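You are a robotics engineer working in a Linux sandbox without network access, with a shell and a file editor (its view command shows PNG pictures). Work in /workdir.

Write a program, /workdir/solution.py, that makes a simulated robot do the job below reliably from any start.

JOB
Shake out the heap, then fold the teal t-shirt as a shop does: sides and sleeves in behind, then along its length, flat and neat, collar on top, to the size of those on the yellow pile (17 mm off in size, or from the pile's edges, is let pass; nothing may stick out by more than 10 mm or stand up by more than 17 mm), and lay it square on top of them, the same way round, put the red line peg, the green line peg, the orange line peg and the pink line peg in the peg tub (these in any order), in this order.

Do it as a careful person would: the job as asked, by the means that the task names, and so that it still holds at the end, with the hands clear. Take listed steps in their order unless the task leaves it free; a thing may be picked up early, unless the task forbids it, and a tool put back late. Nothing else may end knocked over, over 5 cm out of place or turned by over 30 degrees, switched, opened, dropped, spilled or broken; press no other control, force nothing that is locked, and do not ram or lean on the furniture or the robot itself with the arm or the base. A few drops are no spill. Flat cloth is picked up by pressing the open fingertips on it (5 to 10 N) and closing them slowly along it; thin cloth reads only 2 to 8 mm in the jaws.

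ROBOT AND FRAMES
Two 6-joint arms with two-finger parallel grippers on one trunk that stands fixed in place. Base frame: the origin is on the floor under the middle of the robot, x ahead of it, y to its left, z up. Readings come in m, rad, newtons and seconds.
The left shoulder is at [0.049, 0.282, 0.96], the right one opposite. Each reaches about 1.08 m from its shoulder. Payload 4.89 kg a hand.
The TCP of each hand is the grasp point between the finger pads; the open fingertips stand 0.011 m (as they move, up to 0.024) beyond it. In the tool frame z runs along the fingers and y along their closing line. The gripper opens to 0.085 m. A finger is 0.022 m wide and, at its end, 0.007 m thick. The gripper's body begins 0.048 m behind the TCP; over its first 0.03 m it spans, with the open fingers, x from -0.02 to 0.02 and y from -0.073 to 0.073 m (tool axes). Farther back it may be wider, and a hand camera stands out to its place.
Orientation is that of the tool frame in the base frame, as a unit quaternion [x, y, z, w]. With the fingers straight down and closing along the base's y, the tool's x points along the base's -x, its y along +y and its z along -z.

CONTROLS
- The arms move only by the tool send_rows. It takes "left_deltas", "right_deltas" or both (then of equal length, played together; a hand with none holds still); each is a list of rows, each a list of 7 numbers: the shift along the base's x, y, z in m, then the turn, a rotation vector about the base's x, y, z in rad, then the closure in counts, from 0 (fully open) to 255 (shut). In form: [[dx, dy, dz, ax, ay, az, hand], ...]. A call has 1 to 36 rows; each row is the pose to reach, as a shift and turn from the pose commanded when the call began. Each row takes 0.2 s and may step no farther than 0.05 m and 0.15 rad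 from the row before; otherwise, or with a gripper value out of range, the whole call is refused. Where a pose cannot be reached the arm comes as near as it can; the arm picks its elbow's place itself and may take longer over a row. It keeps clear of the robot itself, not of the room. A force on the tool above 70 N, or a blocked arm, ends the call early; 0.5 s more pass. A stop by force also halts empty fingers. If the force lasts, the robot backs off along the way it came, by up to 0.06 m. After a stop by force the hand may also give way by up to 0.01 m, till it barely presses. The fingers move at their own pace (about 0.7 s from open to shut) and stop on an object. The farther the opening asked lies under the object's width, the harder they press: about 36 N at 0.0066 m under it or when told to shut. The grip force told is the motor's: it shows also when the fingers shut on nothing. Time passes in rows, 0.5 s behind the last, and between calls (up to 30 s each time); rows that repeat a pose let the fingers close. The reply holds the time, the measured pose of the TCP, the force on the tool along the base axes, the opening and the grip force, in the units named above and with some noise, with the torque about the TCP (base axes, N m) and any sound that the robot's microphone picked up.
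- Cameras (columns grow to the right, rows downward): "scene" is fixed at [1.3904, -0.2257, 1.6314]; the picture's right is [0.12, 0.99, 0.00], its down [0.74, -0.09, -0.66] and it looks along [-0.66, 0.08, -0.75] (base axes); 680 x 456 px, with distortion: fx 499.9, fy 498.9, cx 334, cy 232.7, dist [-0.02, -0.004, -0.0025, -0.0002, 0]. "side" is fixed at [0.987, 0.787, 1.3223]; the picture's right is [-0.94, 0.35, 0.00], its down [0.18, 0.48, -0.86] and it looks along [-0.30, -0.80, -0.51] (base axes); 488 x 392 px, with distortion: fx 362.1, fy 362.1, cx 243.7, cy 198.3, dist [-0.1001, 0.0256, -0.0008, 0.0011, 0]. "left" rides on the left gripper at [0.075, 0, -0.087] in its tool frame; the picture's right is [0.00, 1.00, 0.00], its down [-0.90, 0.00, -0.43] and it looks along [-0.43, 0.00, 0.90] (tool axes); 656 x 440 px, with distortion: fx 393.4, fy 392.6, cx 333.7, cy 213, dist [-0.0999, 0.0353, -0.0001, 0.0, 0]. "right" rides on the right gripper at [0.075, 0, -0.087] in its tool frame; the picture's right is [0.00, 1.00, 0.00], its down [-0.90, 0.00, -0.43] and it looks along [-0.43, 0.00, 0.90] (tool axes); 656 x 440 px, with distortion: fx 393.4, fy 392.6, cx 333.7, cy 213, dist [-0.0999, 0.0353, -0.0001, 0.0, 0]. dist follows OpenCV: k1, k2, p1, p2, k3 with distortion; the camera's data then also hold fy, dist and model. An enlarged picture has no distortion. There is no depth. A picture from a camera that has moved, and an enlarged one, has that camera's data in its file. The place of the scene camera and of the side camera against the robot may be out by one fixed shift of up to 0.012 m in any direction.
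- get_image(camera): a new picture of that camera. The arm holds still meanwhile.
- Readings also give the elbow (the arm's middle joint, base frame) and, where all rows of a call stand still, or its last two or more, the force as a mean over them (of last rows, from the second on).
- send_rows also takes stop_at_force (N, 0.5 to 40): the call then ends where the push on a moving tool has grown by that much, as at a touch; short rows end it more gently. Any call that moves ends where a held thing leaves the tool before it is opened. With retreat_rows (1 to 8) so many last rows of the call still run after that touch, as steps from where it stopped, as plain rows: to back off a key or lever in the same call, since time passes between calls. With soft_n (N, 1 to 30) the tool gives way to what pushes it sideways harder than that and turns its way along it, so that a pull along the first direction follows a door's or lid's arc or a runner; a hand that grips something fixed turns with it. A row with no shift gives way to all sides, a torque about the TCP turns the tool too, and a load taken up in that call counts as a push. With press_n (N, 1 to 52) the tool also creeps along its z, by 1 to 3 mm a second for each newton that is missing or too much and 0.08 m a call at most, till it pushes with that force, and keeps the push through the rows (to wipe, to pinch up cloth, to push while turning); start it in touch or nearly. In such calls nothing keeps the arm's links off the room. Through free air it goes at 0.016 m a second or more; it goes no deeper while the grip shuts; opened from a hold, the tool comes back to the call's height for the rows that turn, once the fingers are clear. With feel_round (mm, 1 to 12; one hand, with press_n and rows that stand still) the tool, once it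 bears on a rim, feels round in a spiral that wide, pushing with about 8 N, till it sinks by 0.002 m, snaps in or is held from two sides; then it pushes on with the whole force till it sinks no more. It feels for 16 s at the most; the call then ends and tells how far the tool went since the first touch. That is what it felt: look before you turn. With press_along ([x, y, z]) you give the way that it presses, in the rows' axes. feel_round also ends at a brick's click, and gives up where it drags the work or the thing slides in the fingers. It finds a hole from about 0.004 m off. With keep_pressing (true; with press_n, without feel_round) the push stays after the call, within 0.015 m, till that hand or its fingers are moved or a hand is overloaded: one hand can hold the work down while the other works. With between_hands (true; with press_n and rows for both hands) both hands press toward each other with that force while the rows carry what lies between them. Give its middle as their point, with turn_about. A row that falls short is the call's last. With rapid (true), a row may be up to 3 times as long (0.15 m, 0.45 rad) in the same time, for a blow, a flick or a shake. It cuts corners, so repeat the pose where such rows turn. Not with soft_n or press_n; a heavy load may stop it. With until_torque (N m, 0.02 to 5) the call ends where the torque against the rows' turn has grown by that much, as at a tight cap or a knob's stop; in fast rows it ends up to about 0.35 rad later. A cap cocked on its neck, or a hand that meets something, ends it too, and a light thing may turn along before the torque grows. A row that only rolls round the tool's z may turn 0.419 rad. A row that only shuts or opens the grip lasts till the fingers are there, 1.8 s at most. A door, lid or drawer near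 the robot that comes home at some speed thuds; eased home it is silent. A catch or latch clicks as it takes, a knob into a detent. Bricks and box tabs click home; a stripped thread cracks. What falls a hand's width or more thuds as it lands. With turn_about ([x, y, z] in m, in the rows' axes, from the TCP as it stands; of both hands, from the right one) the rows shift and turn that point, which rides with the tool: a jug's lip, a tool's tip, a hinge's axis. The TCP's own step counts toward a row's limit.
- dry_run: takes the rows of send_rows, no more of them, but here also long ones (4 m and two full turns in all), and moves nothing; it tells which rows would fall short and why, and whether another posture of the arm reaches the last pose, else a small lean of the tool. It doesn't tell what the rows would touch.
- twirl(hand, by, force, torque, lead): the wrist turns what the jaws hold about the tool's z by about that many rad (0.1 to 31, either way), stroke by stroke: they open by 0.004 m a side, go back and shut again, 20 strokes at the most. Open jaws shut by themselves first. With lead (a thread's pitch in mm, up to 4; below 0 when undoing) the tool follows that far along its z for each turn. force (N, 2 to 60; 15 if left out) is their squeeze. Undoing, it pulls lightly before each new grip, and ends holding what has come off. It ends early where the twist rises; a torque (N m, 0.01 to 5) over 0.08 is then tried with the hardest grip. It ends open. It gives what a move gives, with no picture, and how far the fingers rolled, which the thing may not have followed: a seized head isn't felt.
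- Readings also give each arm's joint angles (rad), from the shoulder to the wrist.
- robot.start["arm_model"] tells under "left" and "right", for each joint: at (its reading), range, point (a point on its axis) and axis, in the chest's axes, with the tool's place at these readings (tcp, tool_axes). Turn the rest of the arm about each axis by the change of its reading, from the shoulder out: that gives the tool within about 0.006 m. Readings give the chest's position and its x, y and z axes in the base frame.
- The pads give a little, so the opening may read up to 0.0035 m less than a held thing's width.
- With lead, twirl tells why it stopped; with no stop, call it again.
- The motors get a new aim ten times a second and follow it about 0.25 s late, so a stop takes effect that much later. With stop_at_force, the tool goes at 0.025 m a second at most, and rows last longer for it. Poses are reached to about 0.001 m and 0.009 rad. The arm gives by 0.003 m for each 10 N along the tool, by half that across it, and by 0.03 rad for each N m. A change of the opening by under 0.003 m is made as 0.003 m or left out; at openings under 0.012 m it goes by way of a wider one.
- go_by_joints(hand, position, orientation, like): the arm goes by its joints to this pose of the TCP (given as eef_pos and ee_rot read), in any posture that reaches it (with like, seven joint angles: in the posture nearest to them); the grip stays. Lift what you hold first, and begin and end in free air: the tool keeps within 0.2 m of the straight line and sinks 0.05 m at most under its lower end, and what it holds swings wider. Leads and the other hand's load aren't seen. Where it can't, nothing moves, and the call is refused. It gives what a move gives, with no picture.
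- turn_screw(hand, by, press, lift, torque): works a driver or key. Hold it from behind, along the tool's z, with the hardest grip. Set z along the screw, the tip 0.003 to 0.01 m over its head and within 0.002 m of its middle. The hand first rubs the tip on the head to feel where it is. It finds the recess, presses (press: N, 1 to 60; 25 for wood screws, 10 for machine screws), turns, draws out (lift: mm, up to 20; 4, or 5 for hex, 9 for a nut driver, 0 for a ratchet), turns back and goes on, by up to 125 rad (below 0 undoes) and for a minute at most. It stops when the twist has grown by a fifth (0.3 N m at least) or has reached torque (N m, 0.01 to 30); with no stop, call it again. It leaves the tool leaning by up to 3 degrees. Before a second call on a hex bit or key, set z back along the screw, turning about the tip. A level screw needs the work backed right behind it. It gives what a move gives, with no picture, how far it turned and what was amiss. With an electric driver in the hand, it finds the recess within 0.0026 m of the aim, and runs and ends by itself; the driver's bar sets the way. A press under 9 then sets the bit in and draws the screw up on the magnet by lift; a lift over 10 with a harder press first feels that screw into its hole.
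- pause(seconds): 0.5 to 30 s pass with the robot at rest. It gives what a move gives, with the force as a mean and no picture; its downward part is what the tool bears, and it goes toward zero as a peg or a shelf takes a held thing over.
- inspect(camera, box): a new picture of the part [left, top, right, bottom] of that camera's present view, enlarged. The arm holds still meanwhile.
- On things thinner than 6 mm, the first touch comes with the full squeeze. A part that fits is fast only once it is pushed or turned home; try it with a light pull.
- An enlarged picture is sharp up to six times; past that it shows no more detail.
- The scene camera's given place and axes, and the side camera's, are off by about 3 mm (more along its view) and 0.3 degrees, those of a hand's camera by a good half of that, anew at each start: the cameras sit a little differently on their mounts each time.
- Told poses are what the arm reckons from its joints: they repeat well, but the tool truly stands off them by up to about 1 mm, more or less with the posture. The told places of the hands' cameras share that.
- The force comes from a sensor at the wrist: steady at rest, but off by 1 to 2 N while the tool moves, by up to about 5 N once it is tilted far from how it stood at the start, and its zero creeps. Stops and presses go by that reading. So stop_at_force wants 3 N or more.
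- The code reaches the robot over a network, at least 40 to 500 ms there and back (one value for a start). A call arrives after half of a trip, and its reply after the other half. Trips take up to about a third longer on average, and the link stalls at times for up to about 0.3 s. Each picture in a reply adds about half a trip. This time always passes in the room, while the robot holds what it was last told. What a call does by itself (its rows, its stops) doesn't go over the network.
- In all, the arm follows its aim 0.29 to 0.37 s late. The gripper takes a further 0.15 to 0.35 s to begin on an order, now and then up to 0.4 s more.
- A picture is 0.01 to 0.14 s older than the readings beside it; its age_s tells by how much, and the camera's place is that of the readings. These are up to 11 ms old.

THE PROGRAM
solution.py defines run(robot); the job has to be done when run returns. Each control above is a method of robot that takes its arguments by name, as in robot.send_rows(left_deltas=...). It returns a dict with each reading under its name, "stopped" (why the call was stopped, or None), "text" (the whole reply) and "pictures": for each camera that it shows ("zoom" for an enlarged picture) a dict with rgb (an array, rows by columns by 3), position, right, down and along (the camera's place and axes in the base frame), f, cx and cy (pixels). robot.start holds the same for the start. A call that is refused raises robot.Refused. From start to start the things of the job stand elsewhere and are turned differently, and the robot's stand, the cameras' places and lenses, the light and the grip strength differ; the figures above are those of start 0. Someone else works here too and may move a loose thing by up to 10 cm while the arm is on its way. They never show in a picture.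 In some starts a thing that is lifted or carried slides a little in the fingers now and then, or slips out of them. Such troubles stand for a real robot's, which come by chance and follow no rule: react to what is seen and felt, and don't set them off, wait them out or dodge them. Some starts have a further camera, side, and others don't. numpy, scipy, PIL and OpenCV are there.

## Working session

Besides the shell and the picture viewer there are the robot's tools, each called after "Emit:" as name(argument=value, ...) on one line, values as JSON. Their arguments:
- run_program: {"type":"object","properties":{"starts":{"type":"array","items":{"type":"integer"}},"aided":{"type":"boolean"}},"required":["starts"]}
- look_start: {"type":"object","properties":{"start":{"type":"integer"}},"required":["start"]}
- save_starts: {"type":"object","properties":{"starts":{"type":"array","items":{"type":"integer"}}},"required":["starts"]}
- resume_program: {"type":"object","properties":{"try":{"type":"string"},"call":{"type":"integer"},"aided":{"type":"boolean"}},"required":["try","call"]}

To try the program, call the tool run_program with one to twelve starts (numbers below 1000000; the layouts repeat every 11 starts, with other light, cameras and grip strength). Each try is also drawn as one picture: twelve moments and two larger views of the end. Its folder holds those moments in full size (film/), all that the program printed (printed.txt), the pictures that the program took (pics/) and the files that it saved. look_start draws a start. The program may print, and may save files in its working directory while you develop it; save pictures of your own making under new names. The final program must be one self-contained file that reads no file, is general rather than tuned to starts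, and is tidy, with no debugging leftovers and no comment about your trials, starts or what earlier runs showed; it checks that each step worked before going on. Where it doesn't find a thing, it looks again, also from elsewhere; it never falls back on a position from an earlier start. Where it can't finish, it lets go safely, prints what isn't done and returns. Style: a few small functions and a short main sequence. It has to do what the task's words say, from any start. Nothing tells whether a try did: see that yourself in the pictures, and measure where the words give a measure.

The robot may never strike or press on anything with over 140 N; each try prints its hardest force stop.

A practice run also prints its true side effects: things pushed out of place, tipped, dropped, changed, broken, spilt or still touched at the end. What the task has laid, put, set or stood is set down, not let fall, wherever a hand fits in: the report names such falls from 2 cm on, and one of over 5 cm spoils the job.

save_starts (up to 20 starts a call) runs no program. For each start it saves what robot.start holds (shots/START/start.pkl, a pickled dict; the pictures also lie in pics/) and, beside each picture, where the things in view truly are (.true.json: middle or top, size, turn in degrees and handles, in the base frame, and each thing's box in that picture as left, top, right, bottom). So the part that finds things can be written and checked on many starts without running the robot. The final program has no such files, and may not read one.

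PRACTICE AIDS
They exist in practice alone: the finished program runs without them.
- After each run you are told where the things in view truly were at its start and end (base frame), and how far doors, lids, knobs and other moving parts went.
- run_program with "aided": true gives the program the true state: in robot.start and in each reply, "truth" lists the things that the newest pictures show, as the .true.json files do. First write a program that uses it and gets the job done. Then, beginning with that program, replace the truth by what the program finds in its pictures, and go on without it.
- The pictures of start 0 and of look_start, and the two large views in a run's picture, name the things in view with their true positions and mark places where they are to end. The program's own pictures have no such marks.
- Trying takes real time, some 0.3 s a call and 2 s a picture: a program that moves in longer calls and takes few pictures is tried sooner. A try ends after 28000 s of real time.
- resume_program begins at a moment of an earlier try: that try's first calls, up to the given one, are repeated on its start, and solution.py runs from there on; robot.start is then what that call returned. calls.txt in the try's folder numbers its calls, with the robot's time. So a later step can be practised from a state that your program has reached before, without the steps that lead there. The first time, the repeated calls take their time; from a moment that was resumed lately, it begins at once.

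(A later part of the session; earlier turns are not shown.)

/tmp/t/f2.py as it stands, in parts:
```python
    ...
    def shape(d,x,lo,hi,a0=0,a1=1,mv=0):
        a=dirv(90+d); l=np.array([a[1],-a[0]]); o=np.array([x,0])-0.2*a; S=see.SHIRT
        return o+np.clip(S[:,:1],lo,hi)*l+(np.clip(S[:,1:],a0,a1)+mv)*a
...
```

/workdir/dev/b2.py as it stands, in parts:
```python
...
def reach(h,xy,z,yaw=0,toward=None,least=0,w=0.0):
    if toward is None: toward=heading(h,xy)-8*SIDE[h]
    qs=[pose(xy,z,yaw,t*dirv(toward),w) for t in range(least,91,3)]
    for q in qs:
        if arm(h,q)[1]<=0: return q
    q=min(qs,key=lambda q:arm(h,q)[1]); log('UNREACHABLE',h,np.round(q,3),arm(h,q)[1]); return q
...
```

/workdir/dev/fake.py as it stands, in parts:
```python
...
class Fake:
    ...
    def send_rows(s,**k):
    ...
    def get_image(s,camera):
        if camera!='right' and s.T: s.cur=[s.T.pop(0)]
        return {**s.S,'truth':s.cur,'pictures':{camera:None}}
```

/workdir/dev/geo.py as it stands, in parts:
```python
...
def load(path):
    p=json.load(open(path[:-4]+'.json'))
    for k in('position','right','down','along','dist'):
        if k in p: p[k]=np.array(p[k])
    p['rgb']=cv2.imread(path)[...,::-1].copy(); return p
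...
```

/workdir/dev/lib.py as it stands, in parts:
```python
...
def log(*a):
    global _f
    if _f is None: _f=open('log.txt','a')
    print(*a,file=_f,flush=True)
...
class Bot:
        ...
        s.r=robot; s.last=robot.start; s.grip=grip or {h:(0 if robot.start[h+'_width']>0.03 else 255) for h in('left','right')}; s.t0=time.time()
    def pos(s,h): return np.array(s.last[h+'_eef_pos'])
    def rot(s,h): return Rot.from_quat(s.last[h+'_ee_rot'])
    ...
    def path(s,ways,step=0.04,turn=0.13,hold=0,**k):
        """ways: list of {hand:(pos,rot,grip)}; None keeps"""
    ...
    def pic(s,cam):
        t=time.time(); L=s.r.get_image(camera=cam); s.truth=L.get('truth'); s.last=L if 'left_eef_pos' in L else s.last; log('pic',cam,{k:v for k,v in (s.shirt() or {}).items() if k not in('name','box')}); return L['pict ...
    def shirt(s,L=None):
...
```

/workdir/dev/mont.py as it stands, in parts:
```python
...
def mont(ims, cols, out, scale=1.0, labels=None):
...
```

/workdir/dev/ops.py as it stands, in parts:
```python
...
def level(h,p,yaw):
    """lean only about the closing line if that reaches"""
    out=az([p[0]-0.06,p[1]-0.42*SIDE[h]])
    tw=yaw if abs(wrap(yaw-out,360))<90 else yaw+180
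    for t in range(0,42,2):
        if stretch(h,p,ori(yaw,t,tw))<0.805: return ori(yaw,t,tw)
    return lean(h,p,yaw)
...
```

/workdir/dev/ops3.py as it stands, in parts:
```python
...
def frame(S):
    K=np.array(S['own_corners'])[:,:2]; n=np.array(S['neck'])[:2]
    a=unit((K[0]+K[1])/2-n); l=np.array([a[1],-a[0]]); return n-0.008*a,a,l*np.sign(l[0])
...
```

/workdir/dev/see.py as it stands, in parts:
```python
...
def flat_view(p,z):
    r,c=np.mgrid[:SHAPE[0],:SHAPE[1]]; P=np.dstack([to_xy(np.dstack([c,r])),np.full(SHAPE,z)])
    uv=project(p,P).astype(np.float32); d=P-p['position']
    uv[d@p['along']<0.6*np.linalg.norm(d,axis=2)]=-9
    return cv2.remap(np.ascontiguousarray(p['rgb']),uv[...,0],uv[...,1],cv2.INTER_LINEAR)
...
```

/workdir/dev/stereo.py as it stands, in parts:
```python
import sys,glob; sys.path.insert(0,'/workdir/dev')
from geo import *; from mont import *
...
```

View /workdir/v/a.png

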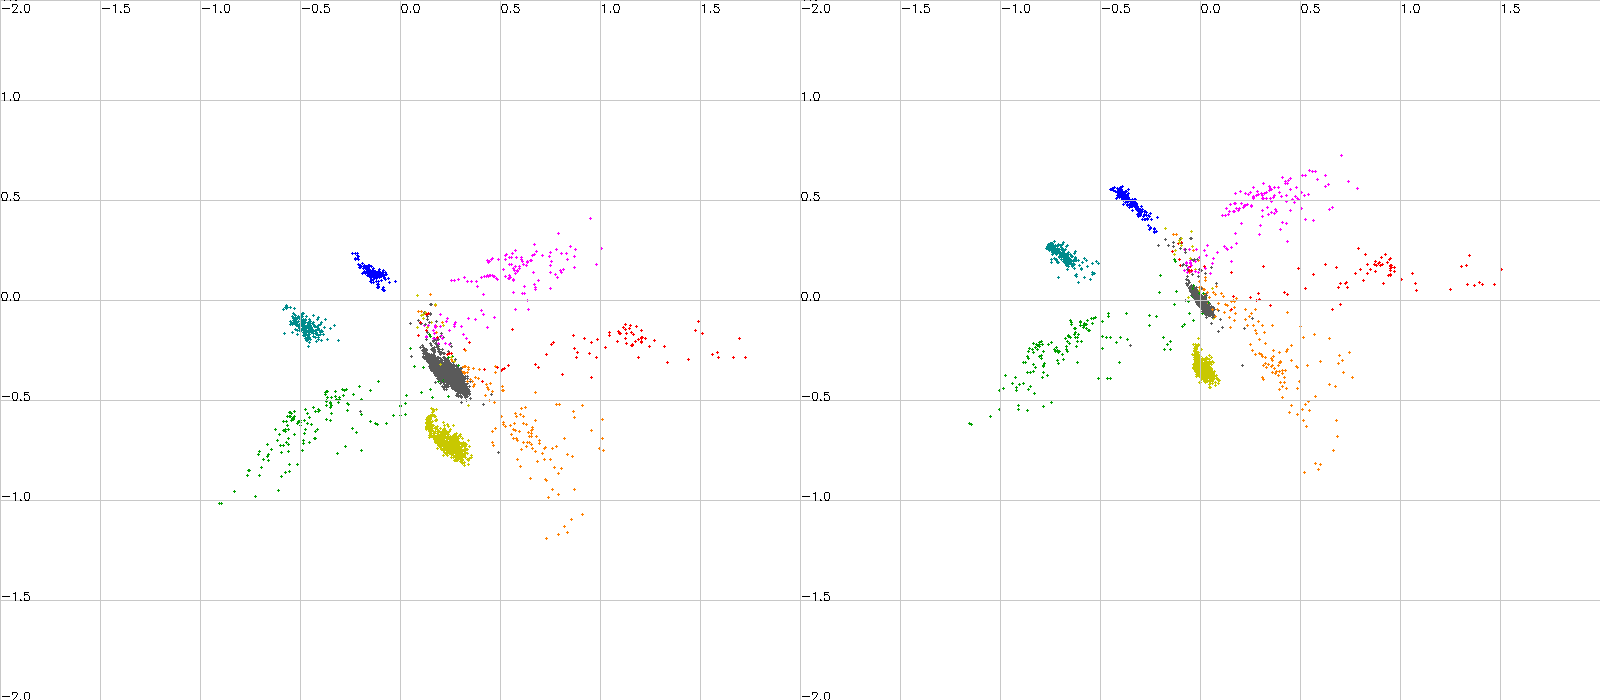

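```bash
cd /workdir; cat > dev/prog.py <<'E'
"""Shake out the teal t-shirt, fold it onto the yellow pile, then put the line pegs in the tub.

Angles are in degrees. A pose is [x, y, z, yaw, roll, tilt, opening], taken at the closed
fingertips. A spot is a wish for a pose, [x, y, z, yaw, lean along x, lean along y, opening], with z
the height of the lowest finger corner. A way is a dict that gives each moving hand a pose or spot.
"""
import itertools
import sys; sys.path.insert(0, '/workdir/dev'); from aid import *  #dev

import cv2
import numpy as np
from scipy.spatial import cKDTree
from scipy.spatial.distance import cdist
from scipy.spatial.transform import Rotation

SIDE = {"left": 1, "right": -1}
TABLE = 0.74
PILE_TOP = TABLE + 0.042
FOLDED = np.array([0.189, 0.229])  # width and length of a folded shirt
PEGS = ("red", "green", "orange", "pink")
OPEN = 0.085
TIP = 0.024  # from the TCP to the closed fingertips
UP = np.array([0.0, 0.0, 1.0])
DOWN = Rotation.from_quat([0, 1, 0, 0])
LEANS = np.array(list(itertools.product(range(-66, 67, 11), repeat=2)), float)


class Trouble(Exception):
    """A step did not work."""


# ---------------------------------------------------------------- geometry

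def bearing(v):
    return np.degrees(np.arctan2(v[1], v[0]))


def toward(angle):
    return np.array([np.cos(np.radians(angle)), np.sin(np.radians(angle))])


def unit(v):
    return v / np.linalg.norm(v, axis=-1, keepdims=True)


def wrap(angle, period=360):
    return (angle + period / 2) % period - period / 2


def spot(xy, z, yaw=0, lean=(0, 0), opening=0.0):
    return np.array([xy[0], xy[1], z, yaw, *lean, opening], float)


def shifted(q, by=(0, 0, 0), opening=None):
    return np.r_[q[:3] + by, q[3:6], q[6] if opening is None else opening]


def pair(xy, z, span, facing=0, yaw=90, lean=0, inward=0, opening=0.0):
    """Both hands abreast of the direction `facing`, leaning that way and toward each other."""
    across = toward(facing + 90)
    return {h: spot(xy + s * across * span / 2, z, facing + yaw,
                    lean * toward(facing) - s * inward * across, opening) for h, s in SIDE.items()}


def rotation(q):
    return Rotation.from_euler("ZXY", q[..., 3:6] * [1, 1, -1], degrees=True) * DOWN


def tcp(q):
    return q[..., :3] - TIP * rotation(q).as_matrix()[..., 2]


def overhang(q):
    """How far the lowest finger corner lies under the pose's point."""
    x, y, z = rotation(q).as_matrix()[..., 2, :].T
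    return 0.013 * (q[..., 6] / OPEN) ** 2.7 * z + abs(y) * (q[..., 6] / 2 + 0.004) + abs(x) * 0.011


# ---------------------------------------------------------------- reach and clearance

def arm_base(hand):
    return np.array([0.06, 0.42 * SIDE[hand], 0.96])


def easy_yaw(hand, xy):
    """The yaw that puts the last joint in the middle of its range."""
    return bearing(xy[:2] - arm_base(hand)[:2]) + 8 * SIDE[hand]


def arm(hand, q):
    """For each pose: balls (x, y, z, radius) that cover the arm, and a strain, over 0 if out of reach."""
    q, s, base = np.atleast_2d(q), SIDE[hand], arm_base(hand)
    x, y, z = rotation(q).as_matrix().transpose(2, 0, 1)
    grasp = q[:, :3] - TIP * z
    wrist3 = grasp - 0.2417 * z
    w = (wrist3 - base).T
    pan = np.arctan2(w[1], w[0]) + s * np.arcsin(0.128 / np.maximum(0.13, np.hypot(w[0], w[1])))
    out = np.c_[np.cos(pan), np.sin(pan), 0 * pan]
    normal = np.cross(UP, out)
    link = unit(np.cross(z, normal))
    wrist2 = wrist3 - 0.0997 * link
    wrist1 = wrist2 - ((wrist2 - base) * normal).sum(1, keepdims=True) * normal
    far = np.linalg.norm(wrist1 - base, axis=1, keepdims=True)
    rise = np.arcsin((wrist1 - base)[:, 2:] / far)
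    rise += np.arccos(np.minimum(1, (0.425 ** 2 + far ** 2 - 0.392 ** 2) / (0.85 * far)))
    elbow = base + 0.425 * (np.cos(rise) * out + np.sin(rise) * UP)
    parts = [(base - s * 0.138 * normal, elbow - s * 0.138 * normal, 0.06, 4), (elbow, wrist1, 0.052, 8),
             (wrist1, wrist2, 0.052, 3), (wrist2, wrist3 + 0.02 * link, 0.052, 3),
             (wrist3 - 0.03 * z, grasp - 0.1 * z, 0.048, 5),
             (grasp - 0.07 * z + 0.045 * y, grasp - 0.07 * z - 0.045 * y, 0.024, 4),
             (grasp - 0.09 * z, grasp - 0.095 * z + 0.075 * x, 0.027, 3)]
    balls = np.hstack([np.dstack([np.linspace(a, b, n, axis=1), np.full((len(q), n), radius)])
                       for a, b, radius, n in parts])
    twist = (x * link).sum(1) - np.cos(np.radians(14))
    low = TABLE + 0.008 - (balls[:, -12:, 2] - balls[:, -12:, 3]).min(1)
    return balls, np.max([far[:, 0] - 0.803, twist, low], axis=0)


def gaps(left, right):
    """Least distance between each posture of the left arm and each of the right."""
    a, b = left.reshape(-1, 4), right.reshape(-1, 4)
    free = cdist(a[:, :3], b[:, :3]) - a[:, 3:] - b[:, 3]
    return free.reshape(*left.shape[:2], *right.shape[:2]).min((1, 3))


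def choices(hand, wish):
    """The best poses for a spot, with their costs and balls. Open fingers come down level."""
    q = np.tile(wish, (len(LEANS), 1))
    q[:, 4:6] = LEANS
    if wish[6] > 0 and wish[2] < TABLE + 0.1:
        q = q[q[:, 4] == 0]
    q[:, 2] += overhang(q)
    balls, strain = arm(hand, q)
    lean = np.radians(np.hypot(*wish[4:6]))
    axis = np.r_[np.sin(lean) * toward(bearing(wish[4:6])), -np.cos(lean)]
    off = np.degrees(np.arccos(np.clip(rotation(q).as_matrix()[..., 2] @ axis, -1, 1)))
    cost = off ** 1.5 + (strain > 0) * (1e3 + 1e5 * strain)
    best = np.argsort(cost)[:24]
    return q[best], cost[best], balls[best]


def tracks(hand, ways, now, either_way):
    """Choices along the ways for one hand; an empty hand may take its fingers either way round."""
    if hand not in ways[0]:
        return [(0, [(now[None], np.zeros(1), arm(hand, now)[0])] * len(ways))]
    spots = np.array([way[hand] for way in ways])
    twist = spots[:, 3] - [easy_yaw(hand, s) for s in spots]
    turns = [t for t in range(-540, 541, 180) if either_way and abs(twist + t).max() < 166]
    return [(2 * abs(twist + t).mean() + abs(spots[0, 3] + t - now[3]),
             [choices(hand, s + t * np.eye(7)[3]) for s in spots])
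            for t in turns or [180 * round((now[3] - spots[0, 3]) / 180)]]


def plan(ways, now, either_way=False):
    """Poses for ways of spots: each hand leans as near its wish as reach and the other arm allow."""
    plans = []
    for (left_cost, lefts), (right_cost, rights) in itertools.product(
            *[tracks(h, ways, now[h], either_way) for h in SIDE]):
        total, trail = np.array([[left_cost + right_cost]]), []
        before = [now[h][None] for h in SIDE]
        for left, right in zip(lefts, rights):
            weight = 0.15 if trail or not either_way else 0
            a, b = [weight * cdist(p[:, 4:6], c[0][:, 4:6]) ** 2 for p, c in zip(before, (left, right))]
            steps = total[:, :, None, None] + a[:, None, :, None] + b[None, :, None, :]
            steps = steps.reshape(total.size, len(left[0]), len(right[0]))
            trail.append((left[0], right[0], steps.argmin(0), total.shape))
            crowding = 4e4 * np.maximum(0, 0.035 - gaps(left[2], right[2]))
            total, before = steps.min(0) + left[1][:, None] + right[1] + crowding, (left[0], right[0])
        pick, poses = np.unravel_index(total.argmin(), total.shape), []
        for *both, came, shape in reversed(trail):
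            poses.insert(0, {h: q[k] for h, q, k in zip(SIDE, both, pick) if h in ways[0]})
            pick = np.unravel_index(came[pick], shape)
        plans.append((total.min(), poses))
    logplan(*min(plans, key=lambda p: p[0]), arm)  #dev
    return min(plans, key=lambda p: p[0])[1]


# ---------------------------------------------------------------- moving

def between(start, end, step):
    """The fewest even rows that take each hand from start to end."""
    for n in itertools.count(1):
        rows = {h: np.linspace(start[h], end[h], n + 1) for h in start}
        if all(np.linalg.norm(np.diff(tcp(q), axis=0), axis=1).max() < step
               and (rotation(q[1:]) * rotation(q[:-1]).inv()).magnitude().max() < 0.14
               for q in rows.values()):
            return [{h: rows[h][i] for h in start} for i in range(1, n + 1)]


class Bot:
    """The two arms, driven in poses."""

    def __init__(self, robot):
        self.robot, self.reading = robot, robot.start
        self.opening = {h: min(OPEN, robot.start[h + "_width"]) for h in SIDE}

    def pose(self, hand):
        turn = Rotation.from_quat(self.reading[hand + "_ee_rot"])
        tips = self.reading[hand + "_eef_pos"] + TIP * turn.as_matrix()[:, 2]
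        yaw, roll, tilt = (turn * DOWN.inv()).as_euler("ZXY", degrees=True)
        easy = easy_yaw(hand, tips)
        return np.r_[tips, easy + wrap(yaw - easy), roll, -tilt, self.opening[hand]]

    def poses(self):
        return {h: self.pose(h) for h in SIDE}

    def width(self, hand):
        return self.reading[hand + "_width"]

    def holds(self, hand):
        return self.opening[hand] == 0 and self.width(hand) > 0.0005

    def send(self, rows, **options):
        """One call that plays these ways, a row each. Tells why it stopped, if it did."""
        deltas = {}
        for h in rows[0]:
            now, q = self.pose(h), np.array([row[h] for row in rows])
            turn = (rotation(q) * rotation(now).inv()).as_rotvec()
            deltas[h + "_deltas"] = np.c_[tcp(q) - tcp(now), turn, np.round(255 * (1 - q[:, 6] / OPEN))].tolist()
        try:
            self.reading = self.robot.send_rows(**deltas, **options)
        except self.robot.Refused as refusal:
            raise Trouble(f"a move was refused: {refusal}")
        self.opening.update({h: q[6] for h, q in rows[-1].items()})
        logsend(self)  #dev
        return self.reading["stopped"]

    def move(self, *ways, step=0.046):
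        """Go through ways of poses; a hand that a way leaves out keeps its pose."""
        now = self.poses()
        rows = [{h: now[h] for h in SIDE if any(h in way for way in ways)}]
        for way in ways:
            rows += between(rows[-1], {**rows[-1], **way}, step)
        clear = [gaps(*[arm(h, row.get(h, now[h]))[0] for h in SIDE])[0, 0] for row in rows]
        logmove(rows, clear, arm)  #dev
        if min(clear) < min(-0.01, clear[0] - 0.003):
            raise Trouble("the arms would meet")
        for part in np.array_split(rows[1:], int(np.ceil((len(rows) - 1) / 36))):
            stopped = self.send(part)
            if stopped:
                raise Trouble(stopped)
        if any(np.linalg.norm(self.pose(h)[:3] - q[:3]) > 0.03 for h, q in rows[-1].items()):
            raise Trouble("a hand fell short")

    def carry(self, *ways, either_way=False, step=0.046):
        """Go through ways of spots."""
        self.move(*plan(ways, self.poses(), either_way), step=step)

    def nudge(self, hands, by=(0, 0, 0), opening=None):
        self.move({h: shifted(self.pose(h), by, opening) for h in hands})

    def feel_down(self, hand, floor, force=4):
        """Sink till the hand, or what it holds, touches something. Tells the height reached."""
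        q = self.pose(hand)
        rows = between({hand: q}, {hand: shifted(q, UP * (floor + overhang(q) - q[2]))}, 0.01)
        self.send(rows, stop_at_force=force)
        return self.pose(hand)[2] - overhang(self.pose(hand))

    def slide_fingers(self, hands, opening, force):
        """Press the fingertips down and slide them to this opening, with a slight rub."""
        now = self.poses()
        rows = [{h: shifted(now[h], np.r_[rub * toward(now[h][3]), 0], now[h][6] + (opening - now[h][6]) * i / 4)
                 for h in hands} for i, rub in enumerate(0.0013 * np.array([0, -1, 1, -1, 1]))]
        self.send(rows, press_n=force, press_along=[0, 0, -1])

    def shake(self, hands, by):
        now = self.poses()
        rows = [{h: shifted(now[h], k * np.array(by)) for h in hands} for k in (-1, -1, 0, 0) * 3]
        if self.send(rows, rapid=True):
            raise Trouble("the shirt left the hand in the shake")

    def picture(self, camera):
        return logpic(self.robot.get_image(camera=camera))["pictures"][camera]  #dev
        return self.robot.get_image(camera=camera)["pictures"][camera]


# ---------------------------------------------------------------- seeing

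CELL = 0.002
GRID = np.dstack(np.meshgrid(np.arange(0.53, 1.25, CELL), np.arange(-0.8, 0.8, CELL), indexing="ij"))
# A tint is log(red / green) + 1j * log(blue / green); all but WOOD are taken against the table's own.
WOOD = 0.24 - 0.36j
TINTS = {"wood": 0, "cream": -0.1 + 0.26j, "grey": -0.2 + 0.33j, "blue": -0.36 + 0.5j, "teal": -0.62 + 0.2j,
         "yellow": 0.02 - 0.33j, "brown": 0.25 - 0.08j, "red": 0.85 + 0.15j, "green": -0.68 - 0.2j,
         "orange": 0.42 - 0.36j, "pink": 0.3 + 0.52j}


def laid_out(picture, z):
    """The picture as it would lie on the level z, cell by cell of GRID."""
    rays = np.dstack([GRID, np.full(GRID.shape[:2], z)]) - picture["position"]
    depth = np.maximum(rays @ picture["along"], 1e-3)
    x, y = rays @ picture["right"] / depth, rays @ picture["down"] / depth
    k1, k2, p1, p2, k3 = picture.get("dist", np.zeros(5))
    r2 = np.minimum(x * x + y * y, 2)
    radial = 1 + k1 * r2 + k2 * r2 ** 2 + k3 * r2 ** 3
    u = picture["cx"] + picture["f"] * (x * radial + 2 * p1 * x * y + p2 * (r2 + 2 * x * x))
    v = picture["cy"] + picture.get("fy", picture["f"]) * (y * radial + p1 * (r2 + 2 * y * y) + 2 * p2 * x * y)
    return cv2.remap(np.float32(picture["rgb"]), np.float32(u), np.float32(v), cv2.INTER_LINEAR)


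def colours(picture, z):
    """For each cell, the index of the nearest of TINTS."""
    red, green, blue = np.log(cv2.GaussianBlur(laid_out(picture, z), (0, 0), 0.7) + 8).transpose(2, 0, 1)
    tint = red - green + 1j * (blue - green)
    wood = np.append(tint[(abs(tint - WOOD) < 0.2) & (GRID[..., 0] > 0.58)], WOOD)
    tint -= np.median(wood.real) + 1j * np.median(wood.imag)
    return np.argmin([abs(tint - t) for t in TINTS.values()], axis=0)


def cells(view, colour):
    return np.uint8(view == list(TINTS).index(colour))


def outlines(mask, bridge=1):
    """Outlines of the patches in a mask, as points on the table, the largest first."""
    mask = cv2.morphologyEx(mask, cv2.MORPH_OPEN, np.ones((2, 2), np.uint8), anchor=(0, 0)) & mask
    mask = cv2.morphologyEx(mask, cv2.MORPH_CLOSE, np.ones((bridge, bridge), np.uint8))
    found = sorted(cv2.findContours(mask, cv2.RETR_EXTERNAL, cv2.CHAIN_APPROX_NONE)[0], key=cv2.contourArea)
    return [GRID[c[:, 0, 1], c[:, 0, 0]] for c in reversed(found)]
E
cat > dev/aid.py <<'E'
"""development helpers: logging and per-start knobs"""
import os,re,time,numpy as np
from lib import log,startno
_t=[0,time.time()]
def logplan(cost,poses,arm):
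    log('PLAN',round(cost),{h:' '.join('%d/%d/%d'%tuple(p[h][3:6]) for p in poses) for h in poses[0]})
    bad=max(arm(h,p[h])[1][0] for p in poses for h in p)
    if bad>0: log('UNREACH',round(bad,3))
def logmove(rows,clear,arm):
    bad=max(arm(h,np.array([r[h] for r in rows[1:]]))[1].max() for h in rows[0])
    if bad>0.008: log('UNREACH move',round(bad,3))
    if min(clear)<0.01: log('CLOSE',np.round(min(clear),3),int(np.argmin(clear)),len(clear))
def logsend(s):
    L=s.reading; f=lambda h:f"{np.round(s.pose(h)[:3],3)} {np.round(s.pose(h)[3:6])} w={L[h+'_width']:.4f} F={L[h+'_contact_force']}"
    log(f"[t={L['t']:.1f} dt={L['t']-_t[0]:.1f} real={time.time()-_t[1]:.1f}] L {f('left')} R {f('right')} stop={str(L['stopped'])[:90]}"); _t[:]=L['t'],time.time()
def logpic(L):
    log('pic',list(L['pictures'])[0],[{k:v for k,v in t.items() if k!='box'} for t in L.get('truth') or []]); return L
K={}
E
sed -n 20,30p dev/lib.py | head -5; grep -n "def startno" -A8 dev/lib.py; python3 -c "
import pickle; s=pickle.load(open('/workdir/shots/3/start.pkl','rb')); print({k:type(v) for k,v in s.items()}); print({k:type(v) for k,v in s['pictures']['left'].items()})"
```

```text
    J=W-0.0997*u
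    return np.hypot(J@e,J[2])
def lean(h,p,yaw=0,toward=None,lim=0.80,least=0):
    if toward is None: toward=np.degrees(np.arctan2(p[1]-0.42*SIDE[h],p[0]-0.06))
    for t in range(least,91,2):
29:def startno(): return int(os.getcwd().split('start')[-1].split('_')[0])
30-class Bot:
31-    def __init__(s,robot,grip=None):
32-        s.r=robot; s.last=robot.start; s.grip=grip or {h:(0 if robot.start[h+'_width']>0.03 else 255) for h in('left','right')}; s.t0=time.time()
33-    def pos(s,h): return np.array(s.last[h+'_eef_pos'])
34-    def rot(s,h): return Rot.from_quat(s.last[h+'_ee_rot'])
35-    def send(s,**k):
36-        t=time.time(); t0=s.last['t']
37-        s.last=s.r.send_rows(**k)
{'stopped': <class 'NoneType'>, 'text': <class 'str'>, 't': <class 'float'>, 'left_eef_pos': <class 'list'>, 'left_ee_rot': <class 'list'>, 'left_contact_force': <class 'list'>, 'left_wrist_torque': <class 'list'>, 'left_width': <class 'float'>, 'left_gripper_force': <class 'float'>, 'left_joint angles': <class 'list'>, 'left_elbow': <class 'list'>, 'right_eef_pos': <class 'list'>, 'right_ee_rot': <class 'list'>, 'right_contact_force': <class 'list'>, 'right_wrist_torque': <class 'list'>, 'right_width': <class 'float'>, 'right_gripper_force': <class 'float'>, 'right_joint angles': <class 'list'>, 'right_elbow': <class 'list'>, 'chest position': <class 'list'>, 'chest axes': <class 'list'>, 'pictures': <class 'dict'>, 'arm_model': <class 'dict'>}
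{'position': <class 'numpy.ndarray'>, 'right': <class 'numpy.ndarray'>, 'down': <class 'numpy.ndarray'>, 'along': <class 'numpy.ndarray'>, 'f': <class 'float'>, 'cx': <class 'float'>, 'cy': <class 'float'>, 'fy': <class 'float'>, 'dist': <class 'numpy.ndarray'>, 'model': <class 'str'>, 'age_s': <class 'float'>, 'rgb': <class 'numpy.ndarray'>}
```

```bash
cd /workdir; python3 - <<'E'
s=open('dev/prog.py').read()
i=s.index('def outlines(')
s=s[:i]+'''def outlines(mask, bridge=1):
    """Outlines of the patches in a mask, as points on the table, the largest first."""
    mask = cv2.morphologyEx(cv2.medianBlur(mask, 3), cv2.MORPH_CLOSE, np.ones((bridge, bridge), np.uint8))
    found = sorted(cv2.findContours(mask, cv2.RETR_EXTERNAL, cv2.CHAIN_APPROX_NONE)[0], key=cv2.contourArea)
    return [GRID[c[:, 0, 1], c[:, 0, 0]] for c in reversed(found)]


def filled(outline):
    corners = np.int32(np.round((outline - GRID[0, 0]) / CELL)[:, ::-1])
    return cv2.fillPoly(np.zeros(GRID.shape[:2], np.uint8), [corners], 1)


def middle(outline):
    return GRID[filled(outline) > 0].mean(0)


def box(outline):
    """Centre, bearing of the long sides, and (width, length) of the tightest rectangle."""
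    centre, size, angle = cv2.minAreaRect(np.float32(outline))
    return np.array(centre), wrap(angle + 90 * (size[1] > size[0]), 180), np.sort(size)


def find(view, colour, least=0.005):
    """The outline of the largest patch of a colour, or None if it covers less than `least` square metres."""
    found = outlines(cells(view, colour), bridge=3)
    return found[0] if found and cv2.contourArea(np.float32(found[0])) > least else None


def find_peg(view, colour):
    """The outline of a peg, or None. The shirt's print is left out."""
    mask, shirt = cells(view, colour), find(view, "teal")
    if shirt is not None and colour != "pink":
        hull = filled(cv2.convexHull(np.float32(shirt))[:, 0])
        mask &= 1 - cv2.dilate(hull, np.ones((7, 7), np.uint8))
    for outline in outlines(mask, bridge=7):
        centre, _, (width, length) = box(outline)
        if centre[0] > 0.56 and 0.008 < width < 0.045 and 0.035 < length < 0.085:
            return outline
    return None


def survey(bot, mid, apart=0.125):
    """Raise both hands, open, over the line y = mid and see the table with both their cameras."""
    up = {h: spot(q, max(q[2], 0.83), q[3], opening=q[6]) for h, q in bot.poses().items()}
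    out = {h: spot([min(q[0], 0.8), mid + SIDE[h] * max(0.16, SIDE[h] * (q[1] - mid))], max(q[2], 0.9), q[3],
                   opening=OPEN) for h, q in up.items()}
    bot.move(*plan([up, out], bot.poses()), pair([0.63, mid], 1.196, 2 * apart, yaw=0, opening=OPEN))
    left, right = [colours(bot.picture(h), TABLE + 0.006) for h in SIDE]
    return np.where(GRID[..., 1] > mid, left, right)


def look_down(bot, hand, xy, z):
    """A picture from as straight above a point as the hand can get; the other hand stands back."""
    other, = set(SIDE) - {hand}
    base = arm_base(hand)[:2]
    stand = base + unit(xy - base) * min(np.linalg.norm(xy - base) + 0.04, 0.8)
    lean = np.degrees(np.arctan2(xy[0] - stand[0], 0.4)) - 16
    way = {hand: spot(stand, z, 0, (lean, 0), bot.opening[hand]),
           other: spot([0.55, SIDE[other] * max(0.3, SIDE[other] * stand[1] + 0.4)], 1.15, opening=OPEN)}
    bot.move(*plan([way], {h: np.r_[q[:3], 0, q[4:]] for h, q in bot.poses().items()}))
    return bot.picture(hand)


def locate(bot, hand, colour, near, z):
    """The outline of a large thing, seen from above. If it is not near that place, the scene camera is asked."""
    for _ in range(3):
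        if near is not None:
            outline = find(colours(look_down(bot, hand, near, z + 0.26), z), colour)
            if outline is not None and np.linalg.norm(middle(outline) - near) < 0.04:
                return outline
        if near is None or outline is None:
            outline = find(colours(bot.picture("scene"), z), colour)
        near = None if outline is None else middle(outline)
    raise Trouble(f"nothing {colour} is to be seen")


# ---------------------------------------------------------------- the shirt's shape

def traced(corners):
    return np.vstack([np.linspace(a, b, int(np.linalg.norm(b - a) / 0.003) + 1, endpoint=False)
                      for a, b in zip(corners[:-1], corners[1:])])


HALF_SHIRT = np.array([(0, 0.006), (0.05, 0), (0.15, 0.052), (0.24, 0.105), (0.19, 0.18), (0.15, 0.17),
                       (0.148, 0.415), (0, 0.415)])
SLEEVE_TIP, HEM_CORNER = HALF_SHIRT[3], HALF_SHIRT[6]
SHIRT = traced(np.vstack([HALF_SHIRT, (HALF_SHIRT * [-1, 1])[-2::-1]]))
ONE_SIDE = SHIRT[(SHIRT[:, 0] < 0.07) & ((SHIRT[:, 1] < 0.38))]


class Frame:
    """Places on a shirt: across its middle line, and along that from the collar to the hem."""

    def __init__(self, outline, origin, along):
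        self.outline, self.origin, self.along = outline, origin, along
        self.across = np.array([along[1], -along[0]])
        self.points = (outline - origin) @ np.array([self.across, along]).T

    def at(self, across, along):
        return self.origin + across * self.across + along * self.along

    def crossing(self, axis, value):
        """The two outermost places where the outline meets a line of the frame."""
        others = self.points[abs(self.points[:, axis] - value) < 0.004, 1 - axis]
        if not len(others):
            raise Trouble("the shirt is out of shape")
        return np.array([others.min(), others.max()])

    def sides(self, along):
        return self.crossing(1, along)

    def ends(self, across):
        return self.crossing(0, across)

    def corner(self, guess, outward):
        """The point of the outline near a guess that lies farthest in a direction."""
        off = np.linalg.norm(self.points - guess, axis=1)
        return self.outline[np.argmax(self.points @ outward - (off > off.min() + 0.03))]


def fit(outline, model):
    """Lay a model outline on a seen one. Gives the mean misfit and the shirt's frame."""
    tree, fits = cKDTree(outline), []
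    points = model @ [1, 1j]
    seen = outline @ [1, 1j]
    for turn in np.exp(2j * np.pi * np.arange(12) / 12):
        shift = seen.mean() - turn * points.mean()
        for scale in np.geomspace(0.05, 0.006, 40):
            moved = turn * points + shift
            off, nearest = tree.query(np.c_[moved.real, moved.imag])
            weights = 1 / (1 + (off / scale) ** 2)
            a, b = np.average(points, weights=weights), np.average(seen[nearest], weights=weights)
            turn = np.exp(1j * np.angle(weights @ ((seen[nearest] - b) * np.conj(points - a))))
            shift = b - turn * a
        fits.append((np.minimum(off, 0.03).mean(), shift, turn))
    misfit, shift, turn = min(fits, key=lambda f: f[0])
    return misfit, Frame(outline, np.array([shift.real, shift.imag]), np.array([-turn.imag, turn.real]))


def shows_print(view, outline):
    return (filled(outline) & cells(view, "red")).sum() * CELL ** 2 > 0.0004


# ---------------------------------------------------------------- the pegs

def take_peg(bot, colour, outline):
    """Grip a peg across its middle with the left hand and lift it."""
    hand = "left"
    for _ in range(4):
        centre, axis, _ = box(outline)
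        bot.carry({hand: spot(centre, TABLE + 0.12, axis, opening=0.06)}, either_way=True)
        outline = find_peg(colours(bot.picture(hand), TABLE + 0.014), colour)
        if outline is None:
            raise Trouble(f"the {colour} peg is not where it was seen")
        if np.linalg.norm(box(outline)[0] - centre) < 0.015:
            break
    centre, axis, _ = box(outline)
    log('PEG', colour, *box(outline))  #dev
    bot.carry(*[{hand: spot(centre, TABLE + z, axis, opening=0.04)} for z in (0.07, 0.036)])
    if bot.feel_down(hand, TABLE - 0.003) > TABLE + 0.016:
        raise Trouble(f"the fingers do not get down beside the {colour} peg")
    bot.nudge([hand], 0.004 * UP)
    bot.nudge([hand], opening=0)
    bot.nudge([hand], 0.09 * UP)
    if not 0.006 < bot.width(hand) < 0.032:
        raise Trouble(f"the {colour} peg is not in the fingers")


def set_peg_down(bot, xy, axis, highest):
    """Lower the peg till it touches, and let go only if that is no higher than `highest`."""
    hand = "left"
    bot.carry(*[{hand: spot(xy, TABLE + z, axis)} for z in (0.11, 0.064)], either_way=True)
    if bot.feel_down(hand, TABLE - 0.003) > highest:
        raise Trouble("the peg met something on its way down")
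    bot.nudge([hand], 0.001 * UP, max(bot.width(hand), 0.015) + 0.011)
    bot.nudge([hand], 0.09 * UP)


def free_place(view, mid):
    """A place on the left of the working room that is clear of the pegs and the tub."""
    taken = sum(cells(view, colour) for colour in (*PEGS, "blue", "teal"))
    room = cv2.distanceTransform(1 - cv2.medianBlur(taken, 3), cv2.DIST_L2, 3)
    x, y = GRID.transpose(2, 0, 1)
    allowed = (0.6 < x) & (x < 0.8) & (mid + 0.33 < y) & (y < mid + 0.45)
    return GRID[allowed][np.argmax(room[allowed])]


def put_peg_back(bot, place):
    """After trouble: lift the left hand and lay aside a peg that it still holds."""
    bot.nudge(["left"], UP * max(0, TABLE + 0.11 - bot.pose("left")[2]))
    if bot.holds("left"):
        set_peg_down(bot, place, 0, np.inf)


def make_room(bot):
    """Choose the middle line of the room between pile and tub, and lay aside the pegs that are in it."""
    for _ in range(6):
        view = survey(bot, 0, 0.33)
        pile, tub = find(view, "yellow"), find(view, "blue")
        pile = locate(bot, "right", "yellow", None, PILE_TOP) if pile is None else pile
        mid = max(pile[:, 1].max() + 0.24, 0 if tub is None else min(0, tub[:, 1].min() - 0.26))
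        pegs = {colour: find_peg(view, colour) for colour in PEGS}
        pegs = [(c, o) for c, o in pegs.items() if o is not None and o[:, 1].min() < mid + 0.255]
        log('ROOM', mid, middle(pile), [p[0] for p in pegs])  #dev
        if not pegs:
            break
        place = free_place(view, mid)
        try:
            take_peg(bot, *pegs[0])
            set_peg_down(bot, place, 0, TABLE + 0.02)
        except Trouble as trouble:
            print("Laying a peg aside:", trouble)
            put_peg_back(bot, place)
    return mid, middle(pile)


def pegs_to_tub(bot, mid):
    """Lay the pegs in the tub, two side by side and two across those. Gives those that are not in it."""
    inside, tub = [], None
    for _ in range(10):
        view = survey(bot, 0, 0.33)
        seen = find(view, "blue")
        tub = middle(seen) if seen is not None else tub
        pegs = {colour: find_peg(view, colour) for colour in PEGS}
        pegs = {c: o for c, o in pegs.items() if o is not None and (tub is None or np.linalg.norm(box(o)[0] - tub) > 0.06)}
        inside = [colour for colour in inside if colour not in pegs]
        if not pegs:
            break
        colour = min(pegs, key=lambda c: box(pegs[c])[0][0])
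        try:
            take_peg(bot, colour, pegs[colour])
            tub, axis, _ = box(locate(bot, "left", "blue", tub, TABLE + 0.034))
            log('TUB', tub, axis, _)  #dev
            offset, turn = [(0.022, 0), (-0.022, 0), (0.017, 90), (-0.017, 90)][len(inside)]
            if not bot.holds("left"):
                raise Trouble(f"the {colour} peg slipped out")
            set_peg_down(bot, tub + offset * toward(axis + turn + 180 * (axis < 0)), axis + turn + 90, TABLE + 0.046)
            inside.append(colour)
        except Trouble as trouble:
            print("Putting a peg in the tub:", trouble)
            put_peg_back(bot, free_place(view, mid))
    return [colour for colour in PEGS if colour not in inside]
'''
open('dev/prog.py','w').write(s)
E
cat > /tmp/t/see1.py <<'E'
import sys,glob,ast,time; sys.path.insert(0,'/workdir/dev')
from geo import load; from mont import mont
from prog import *
PAL=np.array([(120,160,200),(220,240,250),(128,128,128),(255,100,0),(140,140,0),(0,220,220),(30,60,110),(0,0,255),(0,200,0),(0,128,255),(255,0,255)],np.uint8)
def both(d,i,mid=0):
    l=sorted(glob.glob(d+'/pics/*left.png'))[i]; r=sorted(glob.glob(d+'/pics/*right.png'))[i]
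    return np.where(GRID[...,1]>mid,colours(load(l),0.746),colours(load(r),0.746))
def truth(d,cam,i):
    l=[x for x in open(d+'/log.txt') if x.startswith('pic '+cam)][i]; return ast.literal_eval(l.split(' ',2)[2])
if __name__=='__main__':
  A=[]
  for d in sorted(glob.glob('/workdir/runs/011*')):
    out=d[-3:]
    for i in (1,2):
        t=time.time(); v=both(d,i); o=find(v,'teal'); e0,F0=fit(o,SHIRT); e1,F=fit(o,ONE_SIDE); e2,F2=fit(o,ONE_SIDE*[-1,1])
        Kc=np.array(truth(d,'left',i-1)['own_corners'])[:,:2]
        sl=F.corner(SLEEVE_TIP*[-1,1],[-1,-0.3]); hm=F.corner(HEM_CORNER*[-1,1],[-0.7,0.7]); M=np.array([F.across,F.along])
        out+=' | %.1f %.1f %.1f az %d print %d'%(e0*1e3,e1*1e3,e2*1e3,bearing(F.along),shows_print(v,o))+' s'+str(np.round(M@(Kc[2]-sl)*1e3))+' h'+str(np.round(M@(Kc[1]-hm)*1e3))
        if len(A)<6: A.append(PAL[v][::-1,::-1][60:,100:700])
    print(out,round(time.time()-t,1))
  mont(A,3,'/workdir/v/a.png',0.8)
E
rm -f v/a.png; cd /tmp/t; python3 see1.py
```

```text
534 | 11.8 2.0 11.5 az 44 print 1 s[ 7. -7.] h[ 0. -8.] | 4.4 2.9 3.1 az 108 print 1 s[-0. -1.] h[9. 1.] 0.4
545 | 12.3 2.4 12.0 az 43 print 1 s[ 8. -5.] h[10. -1.] | 7.6 3.1 5.6 az 112 print 1 s[-1.  2.] h[ 17. -39.] 0.4
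556 | 12.1 1.9 11.1 az 43 print 1 s[ 9. -6.] h[-2. -6.] | 4.4 2.8 3.8 az 110 print 1 s[3. 4.] h[16. -9.] 0.4
567 | 11.6 2.0 11.3 az 44 print 1 s[ 7. -4.] h[ 3. -1.] | 5.0 2.4 3.4 az 109 print 1 s[-3. -1.] h[25. -9.] 0.4
578 | 12.2 2.3 11.9 az 43 print 1 s[ 4. -3.] h[ 2. -6.] | 6.1 3.2 4.0 az 108 print 1 s[-3.  9.] h[  3. -13.] 0.4
589 | 13.0 2.1 11.6 az 39 print 1 s[ 7. -6.] h[ 6. -2.] | 3.5 2.8 3.1 az 106 print 1 s[ 1. -1.] h[  1. -14.] 0.4
600 | 11.9 1.9 12.0 az 45 print 1 s[ 8. -2.] h[12.  8.] | 5.7 3.4 3.5 az 110 print 1 s[-0.  2.] h[ 12. -16.] 0.4
611 | 11.6 1.8 11.2 az 44 print 1 s[ 8. -6.] h[ 5. -2.] | 4.4 2.7 3.4 az 110 print 1 s[-1.  3.] h[12. -5.] 0.4
622 | 12.7 2.4 11.5 az 39 print 1 s[ 8. -5.] h[ 9. -1.] | 3.6 2.9 2.5 az 107 print 1 s[2. 0.] h[ 9. -5.] 0.4
633 | 13.6 3.7 11.7 az 42 print 1 s[ 7. -6.] h[-12. -52.] | 12.0 4.8 6.7 az 115 print 1 s[ 5. -0.] h[ 16. -26.] 0.3
644 | 12.8 3.1 11.9 az 44 print 1 s[ 7. -3.] h[13.  4.] | 5.3 3.7 3.4 az 111 print 1 s[-3.  6.] h[ 11. -22.] 0.4
655 | 11.9 1.9 12.1 az 43 print 1 s[  4. -10.] h[ 4. -8.] | 6.0 2.8 4.1 az 111 print 1 s[-3. -2.] h[  9. -24.] 0.4
```

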